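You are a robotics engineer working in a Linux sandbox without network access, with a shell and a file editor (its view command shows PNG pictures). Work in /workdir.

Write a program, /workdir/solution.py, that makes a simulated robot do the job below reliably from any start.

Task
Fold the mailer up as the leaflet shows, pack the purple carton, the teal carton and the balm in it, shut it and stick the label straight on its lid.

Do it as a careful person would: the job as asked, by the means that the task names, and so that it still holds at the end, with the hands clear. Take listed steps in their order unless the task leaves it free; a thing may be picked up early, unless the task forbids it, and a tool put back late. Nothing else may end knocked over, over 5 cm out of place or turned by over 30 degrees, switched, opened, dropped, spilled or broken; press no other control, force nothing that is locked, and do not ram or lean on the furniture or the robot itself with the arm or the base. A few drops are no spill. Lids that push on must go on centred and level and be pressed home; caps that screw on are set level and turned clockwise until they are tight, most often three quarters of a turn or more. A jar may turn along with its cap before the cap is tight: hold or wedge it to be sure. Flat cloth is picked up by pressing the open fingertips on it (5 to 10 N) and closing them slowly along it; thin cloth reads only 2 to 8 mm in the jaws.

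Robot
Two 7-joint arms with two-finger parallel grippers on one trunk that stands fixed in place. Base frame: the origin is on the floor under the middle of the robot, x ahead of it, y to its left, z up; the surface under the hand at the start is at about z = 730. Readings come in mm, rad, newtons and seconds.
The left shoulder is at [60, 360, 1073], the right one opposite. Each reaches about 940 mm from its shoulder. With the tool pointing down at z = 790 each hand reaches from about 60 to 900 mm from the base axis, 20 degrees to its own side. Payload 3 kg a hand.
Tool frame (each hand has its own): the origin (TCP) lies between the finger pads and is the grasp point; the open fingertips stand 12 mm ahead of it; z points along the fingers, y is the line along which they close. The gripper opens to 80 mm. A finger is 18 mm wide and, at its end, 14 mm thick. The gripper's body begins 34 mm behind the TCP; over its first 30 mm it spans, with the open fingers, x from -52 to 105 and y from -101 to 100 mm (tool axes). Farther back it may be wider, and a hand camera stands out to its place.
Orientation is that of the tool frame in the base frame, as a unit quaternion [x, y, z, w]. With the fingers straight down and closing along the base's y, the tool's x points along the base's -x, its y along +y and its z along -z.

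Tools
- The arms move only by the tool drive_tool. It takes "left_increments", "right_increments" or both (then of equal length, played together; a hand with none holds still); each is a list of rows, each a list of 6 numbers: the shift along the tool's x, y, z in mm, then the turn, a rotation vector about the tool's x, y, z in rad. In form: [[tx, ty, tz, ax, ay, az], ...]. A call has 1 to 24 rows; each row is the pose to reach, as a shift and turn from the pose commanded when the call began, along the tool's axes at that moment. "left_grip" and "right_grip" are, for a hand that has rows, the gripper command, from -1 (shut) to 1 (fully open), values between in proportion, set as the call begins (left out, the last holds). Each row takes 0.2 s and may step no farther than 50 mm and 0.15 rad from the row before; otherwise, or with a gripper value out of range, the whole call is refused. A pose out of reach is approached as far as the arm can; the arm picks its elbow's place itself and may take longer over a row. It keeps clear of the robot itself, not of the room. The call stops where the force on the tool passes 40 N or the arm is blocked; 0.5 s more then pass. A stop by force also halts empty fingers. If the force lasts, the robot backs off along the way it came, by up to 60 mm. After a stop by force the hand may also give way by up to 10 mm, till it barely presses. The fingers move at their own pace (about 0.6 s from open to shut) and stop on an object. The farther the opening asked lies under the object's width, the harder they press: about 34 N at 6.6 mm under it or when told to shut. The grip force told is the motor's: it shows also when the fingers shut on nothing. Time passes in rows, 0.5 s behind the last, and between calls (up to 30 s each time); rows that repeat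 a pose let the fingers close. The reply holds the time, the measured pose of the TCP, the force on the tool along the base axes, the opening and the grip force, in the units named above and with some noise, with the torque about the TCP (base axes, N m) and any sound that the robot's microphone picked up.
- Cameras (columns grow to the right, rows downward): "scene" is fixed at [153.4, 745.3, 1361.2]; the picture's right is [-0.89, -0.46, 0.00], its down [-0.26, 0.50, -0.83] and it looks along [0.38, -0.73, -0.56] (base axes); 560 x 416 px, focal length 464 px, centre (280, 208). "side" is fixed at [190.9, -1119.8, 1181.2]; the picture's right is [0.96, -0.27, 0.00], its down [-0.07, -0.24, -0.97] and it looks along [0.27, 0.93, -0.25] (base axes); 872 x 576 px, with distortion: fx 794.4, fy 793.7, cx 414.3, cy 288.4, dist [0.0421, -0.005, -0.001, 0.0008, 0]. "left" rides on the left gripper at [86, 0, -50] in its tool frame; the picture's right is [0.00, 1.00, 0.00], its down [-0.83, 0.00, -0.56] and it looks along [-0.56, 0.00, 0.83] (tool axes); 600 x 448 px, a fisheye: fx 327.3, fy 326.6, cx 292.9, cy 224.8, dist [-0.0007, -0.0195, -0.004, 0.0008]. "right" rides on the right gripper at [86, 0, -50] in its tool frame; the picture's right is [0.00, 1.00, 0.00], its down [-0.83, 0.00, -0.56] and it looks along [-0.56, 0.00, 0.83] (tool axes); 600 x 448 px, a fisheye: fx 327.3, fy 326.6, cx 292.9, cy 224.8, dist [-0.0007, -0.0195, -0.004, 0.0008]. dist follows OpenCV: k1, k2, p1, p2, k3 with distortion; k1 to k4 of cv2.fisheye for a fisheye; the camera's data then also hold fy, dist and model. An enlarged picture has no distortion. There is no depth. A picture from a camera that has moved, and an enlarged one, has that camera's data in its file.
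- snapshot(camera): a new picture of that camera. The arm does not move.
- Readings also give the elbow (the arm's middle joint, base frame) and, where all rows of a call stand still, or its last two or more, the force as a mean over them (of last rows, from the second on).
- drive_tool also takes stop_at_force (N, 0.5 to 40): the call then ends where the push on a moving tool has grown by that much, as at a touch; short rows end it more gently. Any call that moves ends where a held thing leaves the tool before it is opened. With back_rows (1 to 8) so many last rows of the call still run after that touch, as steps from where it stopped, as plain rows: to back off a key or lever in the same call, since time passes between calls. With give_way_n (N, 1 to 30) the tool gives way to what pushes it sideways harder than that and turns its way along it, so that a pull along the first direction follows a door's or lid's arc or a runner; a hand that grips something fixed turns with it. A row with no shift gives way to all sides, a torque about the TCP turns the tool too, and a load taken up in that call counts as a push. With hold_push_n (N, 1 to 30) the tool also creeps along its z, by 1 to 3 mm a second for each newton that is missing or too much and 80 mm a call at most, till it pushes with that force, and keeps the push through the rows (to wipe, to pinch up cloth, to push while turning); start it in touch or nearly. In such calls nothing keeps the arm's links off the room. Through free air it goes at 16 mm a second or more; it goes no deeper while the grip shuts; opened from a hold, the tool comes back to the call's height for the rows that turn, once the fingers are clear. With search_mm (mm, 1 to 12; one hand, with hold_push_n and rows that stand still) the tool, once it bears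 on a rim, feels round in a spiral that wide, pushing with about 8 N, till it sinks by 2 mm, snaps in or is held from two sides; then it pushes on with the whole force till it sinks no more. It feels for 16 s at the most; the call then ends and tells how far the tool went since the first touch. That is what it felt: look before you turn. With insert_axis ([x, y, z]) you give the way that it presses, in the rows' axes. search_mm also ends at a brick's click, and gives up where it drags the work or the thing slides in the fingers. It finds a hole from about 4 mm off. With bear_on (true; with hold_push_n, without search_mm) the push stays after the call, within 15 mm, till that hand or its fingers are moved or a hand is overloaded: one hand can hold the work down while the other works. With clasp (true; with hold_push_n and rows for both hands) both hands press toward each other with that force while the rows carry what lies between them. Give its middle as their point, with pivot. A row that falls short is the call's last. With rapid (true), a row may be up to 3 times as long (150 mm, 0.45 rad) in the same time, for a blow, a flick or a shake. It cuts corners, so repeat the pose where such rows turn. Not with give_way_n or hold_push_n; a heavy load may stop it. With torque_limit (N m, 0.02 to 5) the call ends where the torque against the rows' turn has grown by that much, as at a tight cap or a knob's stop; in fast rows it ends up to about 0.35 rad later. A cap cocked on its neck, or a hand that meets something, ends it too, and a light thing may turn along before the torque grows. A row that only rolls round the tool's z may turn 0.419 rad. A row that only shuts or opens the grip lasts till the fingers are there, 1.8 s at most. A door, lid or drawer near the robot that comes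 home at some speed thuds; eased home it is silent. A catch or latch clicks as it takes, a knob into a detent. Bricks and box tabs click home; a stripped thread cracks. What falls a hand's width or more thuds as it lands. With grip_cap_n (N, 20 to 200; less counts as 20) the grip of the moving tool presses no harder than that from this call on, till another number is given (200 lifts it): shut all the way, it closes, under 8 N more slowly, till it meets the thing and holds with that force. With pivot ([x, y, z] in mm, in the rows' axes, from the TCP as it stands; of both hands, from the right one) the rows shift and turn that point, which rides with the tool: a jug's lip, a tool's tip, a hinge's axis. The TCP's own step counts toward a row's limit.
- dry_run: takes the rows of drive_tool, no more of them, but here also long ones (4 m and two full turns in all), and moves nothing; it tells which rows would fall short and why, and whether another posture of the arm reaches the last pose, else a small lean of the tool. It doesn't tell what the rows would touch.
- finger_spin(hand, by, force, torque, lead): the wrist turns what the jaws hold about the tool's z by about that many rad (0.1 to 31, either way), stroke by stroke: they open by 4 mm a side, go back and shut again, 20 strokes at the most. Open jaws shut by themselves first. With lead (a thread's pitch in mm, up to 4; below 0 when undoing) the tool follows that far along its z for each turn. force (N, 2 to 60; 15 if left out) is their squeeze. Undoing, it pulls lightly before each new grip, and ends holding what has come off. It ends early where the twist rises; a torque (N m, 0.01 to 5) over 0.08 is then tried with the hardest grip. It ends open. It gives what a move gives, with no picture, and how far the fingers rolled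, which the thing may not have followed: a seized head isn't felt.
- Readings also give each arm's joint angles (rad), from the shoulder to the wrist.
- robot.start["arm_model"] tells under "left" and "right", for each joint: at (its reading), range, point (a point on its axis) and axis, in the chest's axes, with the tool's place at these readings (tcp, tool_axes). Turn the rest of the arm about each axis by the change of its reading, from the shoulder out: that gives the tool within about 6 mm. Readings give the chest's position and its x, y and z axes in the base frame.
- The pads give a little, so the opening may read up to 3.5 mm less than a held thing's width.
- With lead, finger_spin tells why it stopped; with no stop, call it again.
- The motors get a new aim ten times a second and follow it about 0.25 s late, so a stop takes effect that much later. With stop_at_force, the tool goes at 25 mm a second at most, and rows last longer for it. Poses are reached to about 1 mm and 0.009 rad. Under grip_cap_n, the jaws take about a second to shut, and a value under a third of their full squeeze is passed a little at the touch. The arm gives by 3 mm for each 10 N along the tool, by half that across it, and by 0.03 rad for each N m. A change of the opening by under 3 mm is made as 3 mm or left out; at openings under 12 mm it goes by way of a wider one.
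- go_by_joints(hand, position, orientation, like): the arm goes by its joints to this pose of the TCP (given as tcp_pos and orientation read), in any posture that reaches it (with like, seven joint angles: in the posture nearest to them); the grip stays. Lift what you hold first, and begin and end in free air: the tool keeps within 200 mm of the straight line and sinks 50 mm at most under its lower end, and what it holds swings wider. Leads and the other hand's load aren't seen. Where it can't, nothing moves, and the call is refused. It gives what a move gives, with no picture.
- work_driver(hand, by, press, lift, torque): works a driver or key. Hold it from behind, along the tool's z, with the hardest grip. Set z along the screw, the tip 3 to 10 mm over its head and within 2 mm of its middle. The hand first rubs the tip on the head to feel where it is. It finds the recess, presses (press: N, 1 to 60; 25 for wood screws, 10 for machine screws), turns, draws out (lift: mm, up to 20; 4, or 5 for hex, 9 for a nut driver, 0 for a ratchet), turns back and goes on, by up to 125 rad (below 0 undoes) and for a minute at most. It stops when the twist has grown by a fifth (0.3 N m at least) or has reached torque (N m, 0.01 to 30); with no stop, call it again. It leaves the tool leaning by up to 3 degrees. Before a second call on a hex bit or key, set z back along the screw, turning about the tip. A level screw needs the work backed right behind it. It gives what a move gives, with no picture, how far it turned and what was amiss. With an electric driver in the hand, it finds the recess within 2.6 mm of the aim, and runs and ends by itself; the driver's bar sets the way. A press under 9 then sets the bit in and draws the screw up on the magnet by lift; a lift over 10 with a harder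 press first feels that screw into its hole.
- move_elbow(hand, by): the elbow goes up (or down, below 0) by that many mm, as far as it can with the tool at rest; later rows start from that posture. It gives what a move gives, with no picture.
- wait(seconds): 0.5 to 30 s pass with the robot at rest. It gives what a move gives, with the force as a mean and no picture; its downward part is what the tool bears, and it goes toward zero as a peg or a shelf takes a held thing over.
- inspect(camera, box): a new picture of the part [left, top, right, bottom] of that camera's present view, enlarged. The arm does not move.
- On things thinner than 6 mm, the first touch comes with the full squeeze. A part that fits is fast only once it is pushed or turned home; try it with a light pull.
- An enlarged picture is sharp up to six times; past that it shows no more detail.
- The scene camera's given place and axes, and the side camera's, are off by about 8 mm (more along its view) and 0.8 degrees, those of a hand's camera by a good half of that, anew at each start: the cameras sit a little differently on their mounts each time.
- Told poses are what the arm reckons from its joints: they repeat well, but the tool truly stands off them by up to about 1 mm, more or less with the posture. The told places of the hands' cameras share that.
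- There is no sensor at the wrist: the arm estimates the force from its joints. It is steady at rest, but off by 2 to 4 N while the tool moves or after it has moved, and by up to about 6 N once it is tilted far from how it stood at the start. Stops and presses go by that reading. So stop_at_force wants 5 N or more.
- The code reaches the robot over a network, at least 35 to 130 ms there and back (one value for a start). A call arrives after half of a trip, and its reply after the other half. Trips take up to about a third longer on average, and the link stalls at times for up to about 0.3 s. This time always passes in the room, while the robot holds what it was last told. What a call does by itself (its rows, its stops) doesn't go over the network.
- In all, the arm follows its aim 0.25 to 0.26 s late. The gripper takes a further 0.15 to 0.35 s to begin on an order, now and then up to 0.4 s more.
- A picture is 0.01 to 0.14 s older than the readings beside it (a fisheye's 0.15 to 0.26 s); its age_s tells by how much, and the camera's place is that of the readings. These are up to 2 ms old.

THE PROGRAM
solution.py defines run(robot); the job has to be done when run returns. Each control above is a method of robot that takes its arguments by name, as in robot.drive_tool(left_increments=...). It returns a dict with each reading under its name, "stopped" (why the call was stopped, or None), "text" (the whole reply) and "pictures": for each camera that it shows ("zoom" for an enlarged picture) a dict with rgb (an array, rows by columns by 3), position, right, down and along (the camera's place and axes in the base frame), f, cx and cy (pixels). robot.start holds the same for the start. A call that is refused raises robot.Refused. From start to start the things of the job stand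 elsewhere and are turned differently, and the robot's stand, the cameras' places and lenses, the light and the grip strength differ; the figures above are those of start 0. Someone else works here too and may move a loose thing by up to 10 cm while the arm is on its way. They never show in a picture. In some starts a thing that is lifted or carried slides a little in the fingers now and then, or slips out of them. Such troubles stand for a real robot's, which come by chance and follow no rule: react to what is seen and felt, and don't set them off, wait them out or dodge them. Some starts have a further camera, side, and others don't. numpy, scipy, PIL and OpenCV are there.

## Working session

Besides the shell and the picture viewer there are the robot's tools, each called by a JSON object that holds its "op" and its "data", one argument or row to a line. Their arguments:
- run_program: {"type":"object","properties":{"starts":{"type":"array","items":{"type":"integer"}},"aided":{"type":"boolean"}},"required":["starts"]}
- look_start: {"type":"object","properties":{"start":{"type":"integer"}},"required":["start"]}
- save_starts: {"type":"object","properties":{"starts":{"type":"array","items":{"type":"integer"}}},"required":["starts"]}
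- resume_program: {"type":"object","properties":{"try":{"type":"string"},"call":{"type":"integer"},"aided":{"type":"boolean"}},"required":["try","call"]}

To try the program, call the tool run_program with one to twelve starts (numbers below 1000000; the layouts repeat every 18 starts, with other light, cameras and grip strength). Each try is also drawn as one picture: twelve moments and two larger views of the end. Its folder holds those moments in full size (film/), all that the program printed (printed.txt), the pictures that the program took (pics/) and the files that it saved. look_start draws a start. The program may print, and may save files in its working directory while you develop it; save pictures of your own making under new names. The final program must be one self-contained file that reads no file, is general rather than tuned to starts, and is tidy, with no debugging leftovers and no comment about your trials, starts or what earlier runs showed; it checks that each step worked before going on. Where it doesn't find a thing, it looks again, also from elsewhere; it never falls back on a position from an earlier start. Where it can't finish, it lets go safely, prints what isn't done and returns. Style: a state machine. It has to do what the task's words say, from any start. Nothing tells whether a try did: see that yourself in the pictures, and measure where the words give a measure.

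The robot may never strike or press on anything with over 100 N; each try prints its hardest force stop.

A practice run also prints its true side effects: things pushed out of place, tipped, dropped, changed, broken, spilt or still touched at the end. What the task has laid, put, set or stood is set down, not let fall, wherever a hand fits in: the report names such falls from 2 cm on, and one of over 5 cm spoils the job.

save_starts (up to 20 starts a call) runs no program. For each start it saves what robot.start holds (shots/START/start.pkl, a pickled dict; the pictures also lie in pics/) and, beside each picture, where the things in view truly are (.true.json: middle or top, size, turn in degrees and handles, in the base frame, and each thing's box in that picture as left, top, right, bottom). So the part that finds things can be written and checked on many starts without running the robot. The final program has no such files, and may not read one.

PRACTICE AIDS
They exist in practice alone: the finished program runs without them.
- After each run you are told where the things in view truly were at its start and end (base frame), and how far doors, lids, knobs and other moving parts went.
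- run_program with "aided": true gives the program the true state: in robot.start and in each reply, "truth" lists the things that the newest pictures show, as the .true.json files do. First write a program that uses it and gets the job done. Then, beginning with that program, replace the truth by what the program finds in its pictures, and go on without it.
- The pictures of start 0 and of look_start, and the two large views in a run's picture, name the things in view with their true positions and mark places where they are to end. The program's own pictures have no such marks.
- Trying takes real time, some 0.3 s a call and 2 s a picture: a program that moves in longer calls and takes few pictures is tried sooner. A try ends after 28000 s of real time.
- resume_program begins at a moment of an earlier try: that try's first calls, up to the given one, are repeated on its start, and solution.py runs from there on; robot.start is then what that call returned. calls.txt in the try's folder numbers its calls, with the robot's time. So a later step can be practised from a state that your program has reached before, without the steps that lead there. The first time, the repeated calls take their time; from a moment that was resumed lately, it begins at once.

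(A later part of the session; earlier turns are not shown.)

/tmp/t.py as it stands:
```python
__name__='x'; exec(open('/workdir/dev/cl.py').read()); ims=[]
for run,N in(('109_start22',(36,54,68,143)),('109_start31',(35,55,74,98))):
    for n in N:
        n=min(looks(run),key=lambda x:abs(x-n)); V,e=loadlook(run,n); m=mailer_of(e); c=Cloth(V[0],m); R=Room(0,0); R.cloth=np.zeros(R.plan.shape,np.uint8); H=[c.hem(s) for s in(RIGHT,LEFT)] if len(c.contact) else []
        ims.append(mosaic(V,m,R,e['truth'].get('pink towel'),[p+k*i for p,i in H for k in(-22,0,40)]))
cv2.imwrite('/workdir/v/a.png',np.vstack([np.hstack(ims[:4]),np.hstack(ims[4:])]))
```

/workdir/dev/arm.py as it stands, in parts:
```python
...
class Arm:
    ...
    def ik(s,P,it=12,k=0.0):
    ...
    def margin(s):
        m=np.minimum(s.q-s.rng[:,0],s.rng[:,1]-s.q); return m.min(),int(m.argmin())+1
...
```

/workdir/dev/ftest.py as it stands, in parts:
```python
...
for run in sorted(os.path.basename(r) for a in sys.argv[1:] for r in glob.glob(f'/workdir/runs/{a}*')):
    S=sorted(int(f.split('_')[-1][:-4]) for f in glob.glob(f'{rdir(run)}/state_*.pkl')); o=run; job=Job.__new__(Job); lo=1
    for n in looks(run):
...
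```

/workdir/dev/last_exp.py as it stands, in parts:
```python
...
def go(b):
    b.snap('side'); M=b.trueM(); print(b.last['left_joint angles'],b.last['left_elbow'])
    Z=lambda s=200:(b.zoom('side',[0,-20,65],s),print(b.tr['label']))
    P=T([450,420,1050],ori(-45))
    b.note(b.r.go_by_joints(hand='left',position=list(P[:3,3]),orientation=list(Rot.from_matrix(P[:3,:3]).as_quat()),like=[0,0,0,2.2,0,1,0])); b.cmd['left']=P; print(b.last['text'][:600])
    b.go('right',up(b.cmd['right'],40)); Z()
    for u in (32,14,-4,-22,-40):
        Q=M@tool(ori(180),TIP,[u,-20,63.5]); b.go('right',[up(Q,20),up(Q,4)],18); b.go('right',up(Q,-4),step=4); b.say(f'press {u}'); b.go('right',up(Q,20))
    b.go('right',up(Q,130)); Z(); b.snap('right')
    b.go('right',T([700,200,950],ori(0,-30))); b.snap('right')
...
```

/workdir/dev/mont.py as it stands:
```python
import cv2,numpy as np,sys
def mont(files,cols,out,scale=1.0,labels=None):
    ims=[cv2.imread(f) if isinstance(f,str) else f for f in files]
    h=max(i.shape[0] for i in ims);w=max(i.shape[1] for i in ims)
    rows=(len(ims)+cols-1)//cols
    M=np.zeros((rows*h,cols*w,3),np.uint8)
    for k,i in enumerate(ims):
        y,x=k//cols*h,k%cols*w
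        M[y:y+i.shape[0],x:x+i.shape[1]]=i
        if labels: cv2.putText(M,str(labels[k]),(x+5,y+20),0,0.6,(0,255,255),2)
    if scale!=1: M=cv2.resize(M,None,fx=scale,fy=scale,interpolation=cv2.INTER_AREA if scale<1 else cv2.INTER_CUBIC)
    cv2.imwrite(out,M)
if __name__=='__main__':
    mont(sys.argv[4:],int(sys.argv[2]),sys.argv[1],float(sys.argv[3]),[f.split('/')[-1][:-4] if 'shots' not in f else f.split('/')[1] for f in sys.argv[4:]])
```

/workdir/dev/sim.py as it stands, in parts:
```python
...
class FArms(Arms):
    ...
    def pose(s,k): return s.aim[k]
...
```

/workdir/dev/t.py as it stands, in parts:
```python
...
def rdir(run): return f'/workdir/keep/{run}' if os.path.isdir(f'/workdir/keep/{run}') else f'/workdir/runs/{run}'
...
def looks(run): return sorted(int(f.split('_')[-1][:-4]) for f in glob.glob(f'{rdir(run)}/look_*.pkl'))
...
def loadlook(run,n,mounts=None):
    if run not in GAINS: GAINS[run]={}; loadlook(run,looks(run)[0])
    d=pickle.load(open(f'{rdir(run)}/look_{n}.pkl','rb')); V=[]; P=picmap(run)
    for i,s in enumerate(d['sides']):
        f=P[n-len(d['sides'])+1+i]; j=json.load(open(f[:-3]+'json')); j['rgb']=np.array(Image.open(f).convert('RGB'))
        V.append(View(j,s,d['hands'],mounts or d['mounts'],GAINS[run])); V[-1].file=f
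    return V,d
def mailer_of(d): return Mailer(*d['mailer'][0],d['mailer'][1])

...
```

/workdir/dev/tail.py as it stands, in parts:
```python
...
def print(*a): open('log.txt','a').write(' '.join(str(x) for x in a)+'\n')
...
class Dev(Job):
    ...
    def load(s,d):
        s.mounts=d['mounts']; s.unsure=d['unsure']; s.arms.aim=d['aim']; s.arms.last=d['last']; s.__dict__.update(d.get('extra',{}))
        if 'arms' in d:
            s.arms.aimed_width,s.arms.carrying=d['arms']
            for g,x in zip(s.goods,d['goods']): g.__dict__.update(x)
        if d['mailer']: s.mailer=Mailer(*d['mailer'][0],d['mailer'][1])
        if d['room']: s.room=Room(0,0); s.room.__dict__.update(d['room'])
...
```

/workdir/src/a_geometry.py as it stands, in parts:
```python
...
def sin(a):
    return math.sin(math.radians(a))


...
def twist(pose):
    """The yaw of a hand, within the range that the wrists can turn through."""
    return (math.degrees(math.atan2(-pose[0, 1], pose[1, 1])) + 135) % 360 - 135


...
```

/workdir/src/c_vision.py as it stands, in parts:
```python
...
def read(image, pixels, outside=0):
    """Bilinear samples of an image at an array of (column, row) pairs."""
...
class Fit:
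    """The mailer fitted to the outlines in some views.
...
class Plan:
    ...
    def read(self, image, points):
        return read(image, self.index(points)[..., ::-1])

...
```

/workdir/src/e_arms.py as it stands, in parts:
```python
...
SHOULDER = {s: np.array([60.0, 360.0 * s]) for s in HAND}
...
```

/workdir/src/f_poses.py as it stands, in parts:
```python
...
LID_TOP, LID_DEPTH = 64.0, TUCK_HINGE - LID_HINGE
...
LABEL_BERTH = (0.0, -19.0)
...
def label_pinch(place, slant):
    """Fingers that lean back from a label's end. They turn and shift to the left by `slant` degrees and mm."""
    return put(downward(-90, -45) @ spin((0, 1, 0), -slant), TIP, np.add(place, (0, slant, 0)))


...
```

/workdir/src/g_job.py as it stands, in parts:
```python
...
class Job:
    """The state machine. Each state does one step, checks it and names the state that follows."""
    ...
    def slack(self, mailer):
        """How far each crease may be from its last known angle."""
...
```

```bash
cd /workdir && cat src/c_vision.py
```

```text
# ------------------------------------------------------------------------------------- seeing

BOARD, MAT = 0.165, -0.135  # their chroma, (R - G) / (R + G), in white light
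PINK, GREEN = 0.065, -0.05  # the limits that tell them from the rest
TRAY = 6.0  # thickness of the tray that the goods stand on
LABEL, LABEL_HEIGHT = (90.0, 60.0), 75.0
FREE_END = 36.0  # so much of the label stands out over the feeder's edge
ON_FEEDER, ON_LID = 0.4, 0.125  # the least steps of colour at the label's edges
FEEDER = rectangle(-50, 100, -62, 62)  # in the label's frame, whose x runs from the free end inward
CAMERA_AND_WRIST = [(-52, 105, -22, 22, -85, -42), (-50, 50, -50, 50, -290, -100)]


def hand_boxes(width):
    """Boxes (x0, x1, y0, y1, z0, z1) in the tool frame that make up a hand."""
    boxes = [(-21, 21, -98, 98, -46, -34), (-31, 31, -102, 102, -100, -46)]
    for s in (1, -1):
        for half, thick, z0, z1 in ((9, FINGER, -5.5, 12), (10.5, 18, -14, -5.5), (10.5, 25, -34, -14)):
            boxes.append((-half, half, *sorted((s * width / 2, s * (width / 2 + thick))), z0, z1))
    return boxes


def box_edges(box, n=6):
    corners = np.array([(x, y, z) for x in box[:2] for y in box[2:4] for z in box[4:]], float)
    return np.vstack([np.linspace(corners[i], corners[i | bit], n)
                      for i in range(8) for bit in (1, 2, 4) if not i & bit])


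def read(image, pixels, outside=0):
    """Bilinear samples of an image at an array of (column, row) pairs."""
    flat = pixels.reshape(-1, 2).astype(np.float32)
    rows = max(1, -(-len(flat) // 4096))
    grid = np.resize(flat, (rows, -(-len(flat) // rows) or 1, 2))
    values = cv2.remap(image, grid, None, cv2.INTER_LINEAR, borderValue=outside)
    return values.reshape(-1, *image.shape[2:])[:len(flat)].reshape(pixels.shape[:-1] + image.shape[2:])


def chroma_of(rgb):
    return (rgb[..., 0] - rgb[..., 1]) / (rgb[..., 0] + rgb[..., 1] + 20)


def red_gain(rgb):
    """The factor on red that takes the colour cast out of a picture of the blank on the mat."""
    chroma, casts = chroma_of(rgb[::3, ::3]), np.arange(-0.12, 0.12, 0.004)
    board, mat = (np.exp(-((chroma.reshape(-1, 1) - casts - usual) / 0.02) ** 2).sum(0) for usual in (BOARD, MAT))
    return math.exp(-2.2 * casts[(board * mat).argmax()])


class View:
    """One picture of a hand's fisheye camera.

    `mounts` holds each camera's offset on its hand and `gains` its white balance, which its first picture sets.
    """

    def __init__(self, picture, side, hands, mounts, gains):
        self.side, self.mounts = side, mounts
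        self.told = frame(picture["position"], np.column_stack([picture[k] for k in ("right", "down", "along")]))
        self.scale = np.array([picture["f"], picture.get("fy", picture["f"])])
        self.centre, self.lens = np.array([picture["cx"], picture["cy"]]), np.array(picture["dist"], float)
        self.rgb = cv2.GaussianBlur(np.asarray(picture["rgb"], np.float32), (0, 0), 0.6)
        if side not in gains:
            gains[side] = red_gain(self.rgb)
        self.rgb[..., 0] *= np.interp(self.rgb[..., 0], [240, 254], [gains[side], max(gains[side], 1.04)])
        self.redness, self.chroma = self.rgb[..., 0] - self.rgb[..., 1], chroma_of(self.rgb)
        self.clear = self.unhidden(hands)
        mat = self.rgb[(self.chroma < GREEN) & (self.clear > 0)]
        self.tone = np.log((self.rgb + 5) / (np.median(mat if len(mat) > 500 else self.rgb[self.clear > 0], 0) + 5))

    @property
    def camera(self):
        offset = self.mounts[self.side]
        return self.told @ frame(offset[:3], cv2.Rodrigues(np.radians(offset[3:]))[0])

    def project(self, points):
        local = moved(inv(self.camera), points)
        radius = np.hypot(local[..., 0], local[..., 1]) + 1e-9
        angle = np.minimum(np.arctan2(radius, local[..., 2]), 1.45)
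        bent = angle * np.polyval([*self.lens[::-1], 1], angle ** 2)
        return local[..., :2] * (bent / radius)[..., None] * self.scale + self.centre

    def unhidden(self, hands):
        """1 where the picture shows the room, 0 on the hands and outside the lens's circle."""
        rows, columns = np.indices(self.chroma.shape)
        clear = (np.hypot(columns - self.centre[0], rows - self.centre[1]) < self.scale[0] * 0.98).astype(np.float32)
        for side, (pose, width) in hands.items():
            for box in hand_boxes(width) + (CAMERA_AND_WRIST if side != self.side else []):
                clear *= 1 - self.hull(moved(pose, box_edges(box)))
        return cv2.erode(clear, np.ones((13, 13), np.uint8), borderValue=0)

    def hull(self, points):
        """1 where the picture shows the body that some points span."""
        mask, points = np.zeros(self.chroma.shape, np.float32), points[moved(inv(self.camera), points)[:, 2] > 15]
        if len(points) > 2:
            cv2.fillConvexPoly(mask, cv2.convexHull(self.project(points).astype(np.int32)), 1)
        return mask

    def sees(self, pixels):
        return read(self.clear, pixels) > 0.99

    def draped(self, pose, width):
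        """Whether something pink covers a fingertip of the camera's own hand."""
        tips = [[(9, s * (width / 2 + y), z) for y in (3, 7, 11) for z in (-4, 2, 8)] for s in (1, -1)]
        return np.median(read(self.chroma, self.project(moved(pose, tips))), 1).max() > 2 * PINK

    def silhouette(self, mailer):
        mask = np.zeros(self.chroma.shape, np.uint8)
        for name, pose in mailer.frames().items():
            corners = np.array(PANELS[name].outline, float)
            ring = np.linspace(corners, np.roll(corners, -1, 0), 8, endpoint=False, axis=1).reshape(-1, 2)
            for z in (0, CARD):
                pixels = self.project(moved(pose, at_height(ring, z)))
                cv2.fillPoly(mask, [np.round(pixels * 8).astype(np.int32)], 1, shift=3)
        return mask.astype(np.float32)

    def gradient(self, points, normals):
        """How many pixels each point's image moves along its normal for a mm along x, y and z."""
        here = self.project(points)
        return np.stack([((self.project(points + 0.1 * axis) - here) * normals).sum(1) / 0.1 for axis in np.eye(3)], 1)

    def image_normals(self, points, outward, tangents):
        pixels = self.project(points)
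        along = self.project(points + tangents) - pixels
        normals = along[:, ::-1] * (1, -1) / (np.linalg.norm(along, axis=1, keepdims=True) + 1e-9)
        return pixels, normals * np.sign(((self.project(points + outward) - pixels) * normals).sum(1))[:, None]


def steepest_fall(image, pixels, normals, reach, allowed=None):
    """Offset along each normal at which an image falls most steeply, and that fall per pixel."""
    steps = np.arange(-reach - 1, reach + 1.25, 0.5)
    profile = read(image, pixels[:, None] + steps[:, None] * normals[:, None])
    fall = profile[:, :-2] - profile[:, 2:]
    inner = fall[:, 1:-1]
    peaks = (inner >= fall[:, :-2]) & (inner >= fall[:, 2:])
    steps = steps[2:-2]
    if allowed:
        peaks &= allowed(pixels[:, None] + steps[:, None] * normals[:, None], normals[:, None])
    best = (inner * peaks * (1 - 0.3 * np.abs(steps) / reach)).argmax(1)
    rows = np.arange(len(best))
    a, b, c = (fall[rows, best + k] for k in range(3))
    return steps[best] + np.clip(0.25 * (a - c) / np.minimum(a - 2 * b + c, -1e-6), -0.25, 0.25), b * peaks[rows, best]


def open_rim(view, mailer):
    """The points of the mailer's rim that stand against the room: panels, places, image normals."""
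    eye, frames = view.camera[:3, 3], mailer.frames()
    names, points, outward, tangents = [], [], [], []
    for name, panel in PANELS.items():
        pose = frames[name]
        near_face = CARD if (eye - pose[:3, 3]) @ pose[:3, 2] > CARD / 2 else 0.0
        names += [name] * len(panel.rim)
        points.append(moved(pose, at_height(panel.rim, near_face)))
        outward.append(panel.outward @ pose[:3, :2].T)
        tangents.append(np.cross(outward[-1], pose[:3, 2]))
    points = np.vstack(points)
    pixels, normals = view.image_normals(points, np.vstack(outward), np.vstack(tangents))
    mask = view.silhouette(mailer)
    outside = np.maximum(read(mask, pixels + 4 * normals), read(mask, pixels + 7 * normals))
    index = np.flatnonzero(view.sees(pixels) & (read(mask, pixels - 3 * normals) > 0.9) & (outside < 0.1))
    return [names[i] for i in index], points[index], normals[index]


def rim_matches(view, mailer, reach):
    """The open rim, how far from each point the picture has the board's edge, and whether it has one."""
    names, points, normals = open_rim(view, mailer)

    def board_against_room(at, normal):
        inner, outer = read(view.chroma, at - 3 * normal), read(view.chroma, at + 4 * normal)
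        return (inner > PINK) & (outer < np.minimum(PINK, inner - 0.08)) & view.sees(at)

    offset, fall = steepest_fall(view.redness, view.project(points), normals, reach, board_against_room)
    return names, points, normals, offset, fall > 2


class Fit:
    """The mailer fitted to the outlines in some views.

    `slack` gives, for each crease that is fitted too, how far off its guess may be. With
    `calibrate` the cameras' places on their hands are fitted along with it.
    """

    def __init__(self, views, guess, slack=None, calibrate=False, reaches=(14, 10, 7, 5, 3, 3, 2)):
        self.mailer, self.views, slack = guess.copy(), views, slack or {}
        creases, sides = list(slack), [LEFT, RIGHT] * calibrate
        spread = np.array([15, 15, 6, *slack.values()] + [4, 4, 4, 0.5, 0.5, 0.5] * len(sides), float)
        drift = np.concatenate([np.zeros(3 + len(creases)), *(views[0].mounts[s] for s in sides)])
        for reach in reaches:
            rows, offsets = self.linearise(reach, creases, sides)
            change = np.zeros(len(spread))
            for scale in (reach, reach / 2, reach / 3, reach / 4):
                weights = 0.3 / (1 + ((offsets - rows @ change) / max(scale, 0.7)) ** 2) ** 2 / max(1, reach / 3) ** 2
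                normal = rows.T @ (rows * weights[:, None]) + np.diag(spread ** -2)
                change = np.linalg.solve(normal, rows.T @ (weights * offsets) - drift / spread ** 2)
            drift += change
            self.mailer.place += change[:3]
            for name, delta in zip(creases, change[3:]):
                self.mailer.angles[name] += delta
            for s, delta in zip(sides, change[3 + len(creases):].reshape(-1, 6)):
                views[0].mounts[s] += delta
        deviation = np.sqrt(np.diag(inv(normal)))
        self.doubt = max(deviation[0], deviation[1], 2 * deviation[2])
        self.count()

    def linearise(self, reach, creases, sides):
        frames, rows, offsets = self.mailer.frames(), [], []
        for view in self.views:
            names, points, normals, offset, found = rim_matches(view, self.mailer, reach)
            pull = view.gradient(points, normals)

            def turning(axis, centre):
                return np.radians((np.cross(axis, points - centre) * pull).sum(1))

            columns = [pull[:, 0], pull[:, 1], turning((0, 0, 1), frames["base"][:3, 3])]
            for crease in creases:
                carried = {name for name in PANELS if crease in lineage(name)}
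                axis, hinge = frames[crease][:3, :3] @ PANELS[crease].axis, moved(frames[crease], PANELS[crease].hinge)
                columns.append(turning(axis, hinge) * [name in carried for name in names])
            camera = view.camera
            for s in sides:
                own = float(s == view.side)
                columns += [-own * pull @ axis for axis in camera[:3, :3].T]
                columns += [-own * turning(axis, camera[:3, 3]) for axis in camera[:3, :3].T]
            rows.append(np.column_stack(columns)[found])
            offsets.append(offset[found])
        return np.vstack(rows), np.concatenate(offsets)

    def count(self):
        """For each panel, how many rim points should show and how many do."""
        self.expected, self.matched = dict.fromkeys(PANELS, 0), dict.fromkeys(PANELS, 0)
        for view in self.views:
            names, _, _, _, found = rim_matches(view, self.mailer, 2)
            for name, hit in zip(names, found):
                self.expected[name] += 1
                self.matched[name] += int(hit)
        self.share = sum(self.matched.values()) / max(1, sum(self.expected.values()))


def best_folds(views, mailer, choices, cloth):
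    """Takes from each list of possible crease angles the one whose shape best covers the pink beside the cloth."""
    pinks = [np.where(view.chroma > PINK, 1 - view.hull(cloth), -1) * view.clear for view in views]

    def cover(angles):
        surprise = sum(abs(angle - mailer.angles[name]) for name, angle in angles.items())
        shape = mailer.copy(angles=angles)
        return sum((view.silhouette(shape) * pink).sum() for view, pink in zip(views, pinks)) - 2 * surprise

    for choice in choices:
        mailer = mailer.copy(angles=max(choice, key=cover))
    return mailer


def search_mailer(views, mailer, span=132, turn=40):
    """A rough new place for a mailer that has been moved."""
    shifts = np.array([(x, y, 0) for x in range(-span, span + 1, 11) for y in range(-span, span + 1, 11)])
    best = (-np.inf,)
    for yaw in range(-turn, turn + 1, 5):
        turned, scores = mailer.copy(mailer.place + (0, 0, yaw)), 0
        for view in views:
            _, points, normals = open_rim(view, turned)
            pull = view.gradient(points, normals)[::2]
            outward = 9 * pull / np.linalg.norm(pull, axis=1, keepdims=True)
            pink = np.where(view.chroma > PINK, 1, -1).astype(np.float32) * view.clear
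            inner, outer = (read(pink, view.project(points[::2] + k * outward + shifts[:, None])) for k in (-1, 1))
            scores = scores + (inner - outer).sum(1) / max(1, len(pull))
        best = max(best, (scores.max(), *(turned.place + shifts[scores.argmax()])))
    return mailer.copy(best[1:])


class Plan:
    """A grid over the table; rows run along x and columns along y."""

    def __init__(self, x0, x1, y0, y1, cell):
        self.origin, self.cell = np.array([x0, y0], float), cell
        self.points = np.stack(np.meshgrid(np.arange(x0, x1, cell), np.arange(y0, y1, cell), indexing="ij"), -1)
        self.shape = self.points.shape[:2]

    def index(self, points):
        return (np.asarray(points)[..., :2] - self.origin) / self.cell

    def level(self, z):
        return np.dstack([self.points, np.full(self.shape, z)])

    def paint(self, polygons):
        mask = np.zeros(self.shape, np.uint8)
        for polygon in polygons:
            cv2.fillPoly(mask, [np.round(self.index(polygon)[:, ::-1] * 8).astype(np.int32)], 1, shift=3)
        return mask

    def under(self, mailer):
        frames = mailer.frames()
        return self.paint([moved(frames[name], at_height(panel.outline, 0)) for name, panel in PANELS.items()])

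    def gap(self, mask):
        """How far each cell is from a mask."""
        return cv2.distanceTransform(1 - mask, cv2.DIST_L2, 5) * self.cell

    def read(self, image, points):
        return read(image, self.index(points)[..., ::-1])

    def tally(self, views, z, feature):
        """The sum of a feature over the views that see each cell at height z, and their number."""
        total, seen = np.zeros(self.shape, np.float32), np.zeros(self.shape, np.float32)
        for view in views:
            pixels = view.project(self.level(z))
            visible = view.sees(pixels)
            total += read(feature(view).astype(np.float32), pixels) * visible
            seen += visible
        return total, seen

    def from_above(self, views, z, feature):
        total, seen = self.tally(views, z, feature)
        return total / np.maximum(seen, 1)

    def stamp(self, polygons, yaw):
        """Polygons turned by yaw, as a kernel with their origin in its middle."""
        reach = self.cell * (max(np.linalg.norm(p, axis=1).max() for p in polygons) // self.cell + 2)
        around = Plan(-reach, reach + 1, -reach, reach + 1, self.cell)
        return around.paint([np.array(p) @ spin((0, 0, 1), yaw)[:2, :2].T for p in polygons]).astype(np.float32)

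    @staticmethod
    def sweep(image, kernel, outside=0):
        """The sum of an image under a kernel, for the kernel's middle on each cell."""
        return cv2.filter2D(image - outside, -1, kernel, borderType=cv2.BORDER_CONSTANT) + outside * kernel.sum()

    def best_place(self, image, parts, score, yaws):
        """Score and (x, y, yaw) of the best place for a pattern; `score` gets each part's mean."""
        best = (-np.inf,)
        for yaw in yaws:
            kernels = [self.stamp(part, yaw) for part in parts]
            scores = score(*(self.sweep(image, k / k.sum()) for k in kernels))
            cell = np.unravel_index(scores.argmax(), self.shape)
            best = max(best, (scores[cell], *self.points[cell], yaw))
        return best[0], np.array(best[1:], float)


def find_blank(views):
    """A rough place of the flat blank, by sliding its shape over the pink seen from above."""
    plan = Plan(100, 1000, -400, 750, 5)
    pink = plan.from_above(views, TABLE + CARD, lambda view: np.where(view.chroma > PINK, 1, -1))
    shape = [panel.outline for panel in PANELS.values()]
    wider = [np.array(p) + 20 * heading(a) for p in shape for a in range(0, 360, 45)]
    _, place = plan.best_place(pink, [shape, wider], lambda card, both: card - 0.66 * both, range(-180, 180, 4))
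    return Mailer(*place)


def fit_rectangle(views, guess, size, z, reach=6, turns=np.arange(-6, 6.5, 1.0), overhang=0.0):
    """Fits a level rectangle, or a block with that top, to colour edges; its first `overhang` mm are left out.

    Gives (x, y, yaw) and the mean step of colour at the edges.
    """
    place, cell = np.array(guess, float), 0.5
    shifts = np.arange(-reach, reach + cell, cell)
    best = (-np.inf, place)
    for yaw in place[2] + turns:
        pose, total, shift = on_table(*place[:2], yaw, z), 0.0, np.zeros(3)
        for axis in (0, 1):
            steps, along = [], 0.45 * size[1 - axis]
            for sign, view in product((1,) if overhang and not axis else (1, -1), views):
                faces_camera = sign * (inv(pose) @ view.camera)[axis, 3] > size[axis] / 2 + 15
                for depth in (0, *size[2:] * bool(faces_camera)):
                    points = np.full((2, len(shifts), 24, 3), -float(depth))
                    points[..., axis] = (sign * size[axis] / 2 + shifts + [[-1.2], [1.2]])[..., None]
                    points[..., 1 - axis] = np.linspace(overhang * axis - along, along, 24)
                    pixels = view.project(moved(pose, points))
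                    if view.sees(pixels).mean() > 0.9:
                        before, after = read(view.tone, pixels)
                        quarters = (before - after).reshape(len(shifts), 4, -1, 3).mean(2)
                        step = np.linalg.norm(quarters, axis=2).min(1)
                        steps.append(np.log(np.interp(step, [0, 1.16, 3], [0.04, 1.2, 1.5])))
            scores = np.mean(steps or [-np.inf], 0) - 0.3 * (shifts / 14) ** 2
            shift[axis] = shifts[scores.argmax()]
            total += scores.max() / 2
        if total > best[0]:
            best = (total, np.array([*moved(pose, shift)[:2], yaw]))
    return best[1], math.exp(best[0])


class Good:
    """One of the things to pack: its size, its place across the box and its colour's likeness."""

    def __init__(self, name, size, berth, likeness):
        self.name, self.size, self.berth, self.likeness = name, size, berth, likeness
        self.place, self.top, self.lifted = None, None, False

    def hue(self, view):
        red, green, blue = np.moveaxis(view.tone, 2, 0)
        return np.clip(self.likeness(red - green, blue - green), 0, 1)

    def outline(self, margin=0):
        u, v = np.array(self.size[:2]) / 2 + margin
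        return rectangle(-u, u, -v, v)

    def find(self, view, plan, mailer):
        """Looks for a block of its colour and size beside the mailer; tells whether there is one."""
        top, pattern = TABLE + TRAY + self.size[2], [[self.outline()], [self.outline(12)]]
        colour = plan.from_above([view], top, self.hue)
        colour *= 1 - plan.paint([moved(mailer.pose, at_height(rectangle(-70, 70, -100, 100), 0))])

        def sample(image, points):
            return read(image, view.project(moved(on_table(*self.place, top), at_height(points, 0))))

        for _ in range(3):
            _, self.place = plan.best_place(colour, pattern, np.subtract, range(-90, 90, 6))
            colour[np.linalg.norm(plan.points - self.place[:2], axis=2) < 40] = 0
            on_mat = np.mean(sample(view.chroma, along_outline(self.outline(6), 5)[0]) < GREEN) > 0.85
            self.top = top - TRAY * on_mat
            self.shows(view, 14)
            if self.shows(view, 4) and sample(self.hue(view), inside_outline(self.outline(), 3)).mean() > 0.3:
                return True
        return False

    def shows(self, view, reach):
        """Whether its edges show within reach of its place, which they correct."""
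        self.place, contrast = fit_rectangle([view], self.place, self.size, self.top, reach)
        return contrast > 0.25

    def share_in(self, view, mailer):
        """How much of its top shows within the box."""
        spots = moved(mailer.pose, at_height(inside_outline(rectangle(-55, 55, -85, 85), 2), CARD + self.size[2]))
        return read(self.hue(view), view.project(spots)).sum() * 4 / np.prod(self.size[:2])


def make_goods():
    """The goods in packing order. Colours are logs of red / green and blue / green, against the mat's."""
    return [
        Good("purple carton", (74, 27, 27), -43, lambda r, b: np.minimum(r - 0.15, 1.5 * b - 0.5 * r - 0.05) / 0.25),
        Good("teal carton", (74, 27, 27), 0, lambda r, b: np.minimum.reduce(
            [(0.2 - r) / 0.12, (b - 0.02) / 0.04, (0.3 - b) / 0.1])),
        Good("balm", (70, 26, 22), 43, lambda r, b: np.minimum((r - 0.1) / 0.15, (-b - 0.5 * r - 0.02) / 0.35)),
    ]


def find_label(views, plan):
    """(x, y, yaw) of the white label on its dark feeder, or None."""
    z = TABLE + LABEL_HEIGHT
    light = plan.from_above(views, z, lambda view: np.clip(view.tone[..., 1] - 0.1, -0.6, 0.7))
    parts = [[rectangle(-42, 42, -27, 27)], [rectangle(-5, 45, 34, 54)], [rectangle(-5, 45, -54, -34)],
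             [rectangle(49, 90, -50, 50)]]
    for _ in range(4):
        _, rough = plan.best_place(light, parts, lambda paper, *dark: paper - np.maximum.reduce(dark),
                                   range(-180, 180, 6))
        place, contrast = fit_rectangle(views, rough, LABEL, z, 9, np.arange(-10, 10.5), FREE_END)
        if contrast > ON_FEEDER:
            return fit_rectangle(views, place, LABEL, z, 3, np.arange(-2, 2.1, 0.25), FREE_END)[0]
        light[np.linalg.norm(plan.points - rough[:2], axis=2) < 50] = 0
    return None


def find_table_edge(views):
    """x of the table's front edge: the fall from light to dark just before the mat begins."""
    plan = Plan(160, 700, -100, 450, 2)
    green, _ = plan.tally(views, TABLE, lambda view: (view.chroma < GREEN) & (view.tone.mean(2) > -0.7))
    solid = cv2.erode((green > 1.5).astype(np.uint8), np.ones((9, 9), np.uint8), borderValue=0)
    columns = np.flatnonzero(solid.any(0))
    if len(columns) < 30:
        return None
    mat = np.percentile(plan.points[solid.argmax(0)[columns], 0, 0], 20) - 8
    points = np.array([(mat - 16, y, TABLE) for y in range(-100, 450, 10)])
    edges = []
    for view in views:
        if view.camera[0, 3] > mat:
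            pixels, normals = view.image_normals(points, np.array([-1, 0, 0]), np.array([0, 1, 0]))
            offset, fall = steepest_fall(view.rgb.mean(2), pixels, normals, 10)
            found = (fall > 8) & view.sees(pixels) & (np.abs(read(view.chroma, pixels)) < 0.12)
            edges += list((points[:, 0] + offset / view.gradient(points, normals)[:, 0])[found])
    return float(np.median(edges)) if len(edges) > 8 else None
```

```bash
cd /workdir && cat > dev/ctest.py <<'E'
"offline: statistics of the confirm looks"
exec(open('/workdir/dev/t.py').read())
import re
for run in sys.argv[1:]:
    log=open(f'{rdir(run)}/log.txt').read(); seen={int(x) for x in re.findall(r'see (\d+)',log)}
    states=[(int(a),b) for a,b in re.findall(r'^\[(\d+) \S+\] (.*)$',log,re.M)]
    o=[]
    for n in looks(run):
        d=pickle.load(open(f'{rdir(run)}/look_{n}.pkl','rb'))
        if len(d['sides'])<2 or n in seen or n<18 or n>600: continue
        V,d=loadlook(run,n); m=mailer_of(d); j=Job.__new__(Job); j.unsure=d['unsure']
        f=Fit(V,m,j.slack(m),reaches=(8,5,3,2)); e=f.mailer.place-m.place; ex=sum(f.expected.values())
        ok=ex<25 or f.share>.45 and np.hypot(*e[:2])<4 and abs(e[2])<2.5
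        st=[b for a,b in states if a<n][-1]
        if not ok or f.share<.55 or np.hypot(*e[:2])>3: print(run[4:],n,st,'OK' if ok else 'ALARM','n',ex,'share %.2f'%f.share,'d',e,'doubt %.1f'%f.doubt)
E
python dev/ctest.py 125_start237 125_start217 122_start223 125_start240 125_start247 122_start221 2>&1 | tail -70
```

```text
start237 39 unhook_cloth 0 OK n 174 share 0.75 d [-1.4  3.7 -0.3] doubt 0.5
start237 132 fold_wings ALARM n 141 share 0.79 d [ 4.3 -1.2  0.6] doubt 0.4
start237 163 fold_back ALARM n 177 share 0.86 d [ 3.8 -1.6  0.4] doubt 0.3
start237 186 fold_back OK n 228 share 0.86 d [ 3.9 -0.4  0.4] doubt 0.6
start237 301 crease_side 1 OK n 118 share 0.70 d [-3.9 -1.1  0.2] doubt 2.7
start237 332 roll_side -1 OK n 230 share 0.80 d [ 1.6 -2.8  1.1] doubt 0.4
start237 407 lay_in 0 ALARM n 291 share 0.74 d [5.  3.6 0.1] doubt 0.9
start237 435 lay_in 1 ALARM n 277 share 0.75 d [5.1 3.  0.1] doubt 0.9
start237 463 lay_in 2 ALARM n 279 share 0.73 d [3.5 3.2 0.1] doubt 1.0
start237 486 crease_tuck ALARM n 344 share 0.78 d [5.4 0.5 0.1] doubt 0.4
start237 515 shut_lid ALARM n 285 share 0.75 d [5.5 0.6 0.3] doubt 0.4
start237 569 lay_label ALARM n 218 share 0.89 d [ 0.1 -4.4  0.2] doubt 0.6
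start237 593 lay_label ALARM n 235 share 0.83 d [-0.1 -4.3  0.1] doubt 0.6
start217 93 fold_wings OK n 140 share 0.83 d [3.3 0.3 0.1] doubt 0.5
start217 118 fold_back OK n 177 share 0.92 d [ 2.7 -1.6  0.2] doubt 0.3
start217 249 crease_side 1 ALARM n 156 share 0.77 d [-5.  -2.4  0.7] doubt 1.8
start217 272 roll_side -1 OK n 226 share 0.90 d [ 0.9 -2.9  0.8] doubt 0.4
start217 362 lay_in 0 ALARM n 269 share 0.75 d [ 4.   1.5 -0.3] doubt 1.0
start217 389 lay_in 1 ALARM n 272 share 0.85 d [3.9 2.6 0.1] doubt 1.0
start217 417 lay_in 2 OK n 267 share 0.81 d [3.5 1.3 0.2] doubt 0.9
start217 434 crease_tuck OK n 332 share 0.83 d [ 3.1 -0.5  0.1] doubt 0.4
start217 457 shut_lid OK n 278 share 0.83 d [3.6 0.  0.2] doubt 0.4
start223 92 fold_back OK n 199 share 0.85 d [ 2.6 -1.5  0.3] doubt 0.3
start223 210 crease_side 1 ALARM n 145 share 0.70 d [-6.4 -6.4  1.8] doubt 1.9
start223 318 lay_in 0 ALARM n 287 share 0.77 d [3.7 2.1 0.1] doubt 0.9
start223 343 lay_in 1 ALARM n 273 share 0.82 d [3.9 2.5 0.1] doubt 0.9
start223 368 lay_in 2 ALARM n 265 share 0.80 d [4.2 0.1 0.5] doubt 1.0
start223 388 crease_tuck OK n 333 share 0.84 d [ 3.4 -0.2  0. ] doubt 0.3
start223 411 shut_lid OK n 280 share 0.83 d [3.4 1.2 0.3] doubt 0.4
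start223 458 lay_label OK n 209 share 0.91 d [ 0.2 -3.   0.1] doubt 0.6
start240 226 crease_side 1 ALARM n 205 share 0.55 d [-5.6 -3.5  1. ] doubt 2.2
start240 283 roll_side 1 OK n 168 share 0.80 d [ 0.9  3.5 -0.4] doubt 0.5
start240 336 lay_in 0 ALARM n 318 share 0.84 d [ 2.3  3.4 -0. ] doubt 1.0
start240 363 lay_in 1 ALARM n 302 share 0.84 d [ 2.3  3.8 -0. ] doubt 1.1
start247 133 unhook_cloth 2 OK n 130 share 0.58 d [-0.9  3.4 -0.2] doubt 0.7
start247 231 fold_wings OK n 137 share 0.96 d [ 3.3 -0.4  0.1] doubt 0.3
start247 387 crease_side 1 ALARM n 66 share 0.56 d [-7.  -7.4  2.6] doubt 3.2
start247 409 roll_side -1 OK n 188 share 0.86 d [ 1.2 -3.3  0.7] doubt 0.4
start247 496 lay_in 0 ALARM n 310 share 0.83 d [3.  3.1 0. ] doubt 0.9
start247 523 lay_in 1 OK n 290 share 0.81 d [3.1 1.7 0.2] doubt 1.0
start247 546 lay_in 2 OK n 278 share 0.82 d [3.1 1.8 0.2] doubt 1.0
start221 247 crease_side 1 ALARM n 210 share 0.51 d [-4.4 -4.2  0.9] doubt 2.0
start221 366 lay_in 0 ALARM n 293 share 0.85 d [ 1.9  3.7 -0.1] doubt 0.9
start221 392 lay_in 1 ALARM n 284 share 0.87 d [ 1.5  4.4 -0.2] doubt 1.0
start221 418 lay_in 2 OK n 290 share 0.82 d [1.6 3.  0. ] doubt 0.9
```

```bash
cd /workdir && cat > dev/ltest3.py <<'E'
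"offline: joint margins of the left arm along the laying path"
exec(open('/workdir/dev/t.py').read())
from arm import Arm,gap
np.set_printoptions(precision=2)
L=Arm('left'); print(L.rng)
for run in sorted(glob.glob('/workdir/runs/12[25]_start*')):
    for f in sorted(glob.glob(run+'/state_*.pkl')):
        d=pickle.load(open(f,'rb'))
        if d['state']==('lay_label',): break
    else: continue
    m=mailer_of(d); sl=d['extra']['slant']; u,v=LABEL_BERTH
    lay=lambda back,h: m.pose@label_pinch([u+45-back,v+1,LID_TOP-.5+h+6.5*sin(sl)],sl)
    path=[lay(*p) for p in ((49,120),(49,70),(49,58),(61,44),(73,12),(100,17.5),(115,50),(100,150))]
    def follow(q):
        L.q=np.array(q,float); worst=(9,)
        for P in path:
            e=L.ik(P,20); worst=min(worst,(round(L.margin()[0],2)-round(e)/100,L.margin()[1]))
        return worst
    q=d['last']['left_joint angles']; o=f'{run[18:]} {m.place[:2].round()} sl{sl} q{np.array(q)} {follow(q)}'
    for roll in (-1,-.6,-.3,.25,.6,1.0):
        P=path[0]; b=-math.atan2(*(P[:2,3]-SHOULDER[1])[::-1]); L.q=np.array([b-roll,0,roll,2.3,0,.9,b+math.radians(twist(P))]); L.ik(P,30,j3=roll)
        w=follow(L.q); o+=f' | {roll}: {w[0]:.2f} j{w[1]}'
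    print(o.replace('np.float64',''))
E
python dev/ltest3.py
```

```text
[[-2.86  2.86]
 [-1.73  1.73]
 [-2.86  2.86]
 [ 0.1   3.04]
 [-2.86  2.86]
 [-0.58  3.12]
 [-3.65  2.08]]
start216 [458. 125.] sl0 q[ 0.57 -0.09  0.01  2.63 -1.82  0.4   0.69] ((0.25), 4) | -1: 0.23 j4 | -0.6: 0.24 j4 | -0.3: 0.25 j4 | 0.25: 0.25 j4 | 0.6: 0.26 j4 | 1.0: -0.12 j6
start218 [460. 130.] sl0 q[ 0.62 -0.09 -0.05  2.63 -1.83  0.39  0.69] ((0.25), 4) | -1: 0.23 j4 | -0.6: 0.24 j4 | -0.3: 0.24 j4 | 0.25: 0.25 j4 | 0.6: 0.26 j4 | 1.0: -0.15 j6
start220 [456. 139.] sl0 q[ 0.51 -0.12  0.04  2.66 -1.83  0.39  0.7 ] ((0.22), 4) | -1: 0.20 j4 | -0.6: 0.21 j4 | -0.3: 0.22 j4 | 0.25: 0.23 j4 | 0.6: -0.16 j6 | 1.0: -0.16 j6
start221 [457. 116.] sl17 q[ 0.63 -0.07 -0.12  2.56 -2.72  0.2   1.5 ] ((-0.02), 5) | -1: -0.17 j5 | -0.6: -0.11 j5 | -0.3: -2.08 j6 | 0.25: -2.13 j6 | 0.6: -2.17 j6 | 1.0: -2.20 j6
start223 [454. 132.] sl0 q[ 0.72 -0.11 -0.14  2.66 -1.81  0.42  0.69] ((0.23), 4) | -1: 0.21 j4 | -0.6: 0.22 j4 | -0.3: 0.23 j4 | 0.25: 0.23 j4 | 0.6: 0.24 j4 | 1.0: -0.11 j6
start224 [448. 108.] sl0 q[ 0.55 -0.09  0.08  2.63 -1.76  0.42  0.68] ((0.26), 4) | -1: 0.25 j4 | -0.6: 0.25 j4 | -0.3: 0.26 j4 | 0.25: 0.26 j4 | 0.6: 0.26 j4 | 1.0: -0.06 j6
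start228 [455. 140.] sl0 q[ 0.58 -0.12 -0.04  2.66 -1.87  0.38  0.71] ((0.22), 4) | -1: 0.19 j4 | -0.6: 0.21 j4 | -0.3: 0.21 j4 | 0.25: 0.22 j4 | 0.6: -0.20 j6 | 1.0: -0.20 j6
start230 [458. 167.] sl0 q[-0.17 -0.18  0.64  2.67 -1.94  0.27  0.79] ((0.21), 4) | -1: 0.15 j4 | -0.6: 0.17 j4 | -0.3: 0.17 j4 | 0.25: 0.19 j4 | 0.6: -0.37 j6 | 1.0: -0.37 j6
start231 [459. 116.] sl0 q[ 0.74 -0.07 -0.13  2.62 -1.79  0.43  0.68] ((0.27), 4) | -1: 0.26 j4 | -0.6: 0.27 j4 | -0.3: 0.27 j4 | 0.25: 0.27 j4 | 0.6: 0.28 j4 | 1.0: -0.08 j6
start233 [456. 128.] sl0 q[ 0.48 -0.1   0.1   2.65 -1.8   0.41  0.7 ] ((0.24), 4) | -1: 0.23 j4 | -0.6: 0.24 j4 | -0.3: 0.24 j4 | 0.25: 0.25 j4 | 0.6: 0.25 j4 | 1.0: -0.09 j6
start10 [454. 184.] sl0 q[ 0.11 -0.18  0.33  2.71 -2.01  0.28  0.81] ((0.16), 4) | -1: 0.10 j4 | -0.6: 0.12 j4 | -0.3: 0.14 j4 | 0.25: 0.16 j4 | 0.6: -0.58 j6 | 1.0: -0.58 j6
start217 [450. 119.] sl0 q[ 0.86 -0.1  -0.24  2.65 -1.77  0.46  0.68] ((0.25), 4) | -1: 0.23 j4 | -0.6: 0.24 j4 | -0.3: 0.25 j4 | 0.25: 0.25 j4 | 0.6: 0.25 j4 | 1.0: -0.05 j6
start232 [458. 124.] sl0 q[ 0.78 -0.09 -0.19  2.63 -1.81  0.42  0.68] ((0.25), 4) | -1: 0.24 j4 | -0.6: 0.25 j4 | -0.3: 0.25 j4 | 0.25: 0.26 j4 | 0.6: 0.26 j4 | 1.0: -0.10 j6
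start237 [454. 122.] sl8 q[ 0.74 -0.1  -0.22  2.62 -2.15  0.29  0.94] ((0.24), 4) | -1: 0.20 j4 | -0.6: 0.22 j4 | -0.3: 0.24 j4 | 0.25: 0.27 j4 | 0.6: -0.89 j6 | 1.0: -0.89 j6
start240 [441. 109.] sl0 q[ 0.53 -0.1   0.12  2.65 -1.72  0.44  0.67] ((0.25), 4) | -1: 0.24 j4 | -0.6: 0.24 j4 | -0.3: 0.24 j4 | 0.25: 0.25 j4 | 0.6: 0.24 j4 | 1.0: -0.01 j6
start243 [454. 141.] sl0 q[ 0.36 -0.12  0.19  2.67 -1.84  0.37  0.71] ((0.22), 4) | -1: 0.19 j4 | -0.6: 0.21 j4 | -0.3: 0.21 j4 | 0.25: 0.22 j4 | 0.6: -0.15 j6 | 1.0: -0.15 j6
start244 [457. 180.] sl0 q[ 0.17 -0.17  0.27  2.7  -1.99  0.3   0.79] ((0.17), 4) | -1: 0.12 j4 | -0.6: 0.14 j4 | -0.3: 0.15 j4 | 0.25: 0.17 j4 | 0.6: -0.53 j6 | 1.0: -0.53 j6
start247 [454. 154.] sl0 q[ 0.45 -0.14  0.06  2.68 -1.9   0.36  0.72] ((0.19), 4) | -1: 0.16 j4 | -0.6: 0.18 j4 | -0.3: 0.19 j4 | 0.25: 0.20 j4 | 0.6: -0.30 j6 | 1.0: -0.30 j6
```

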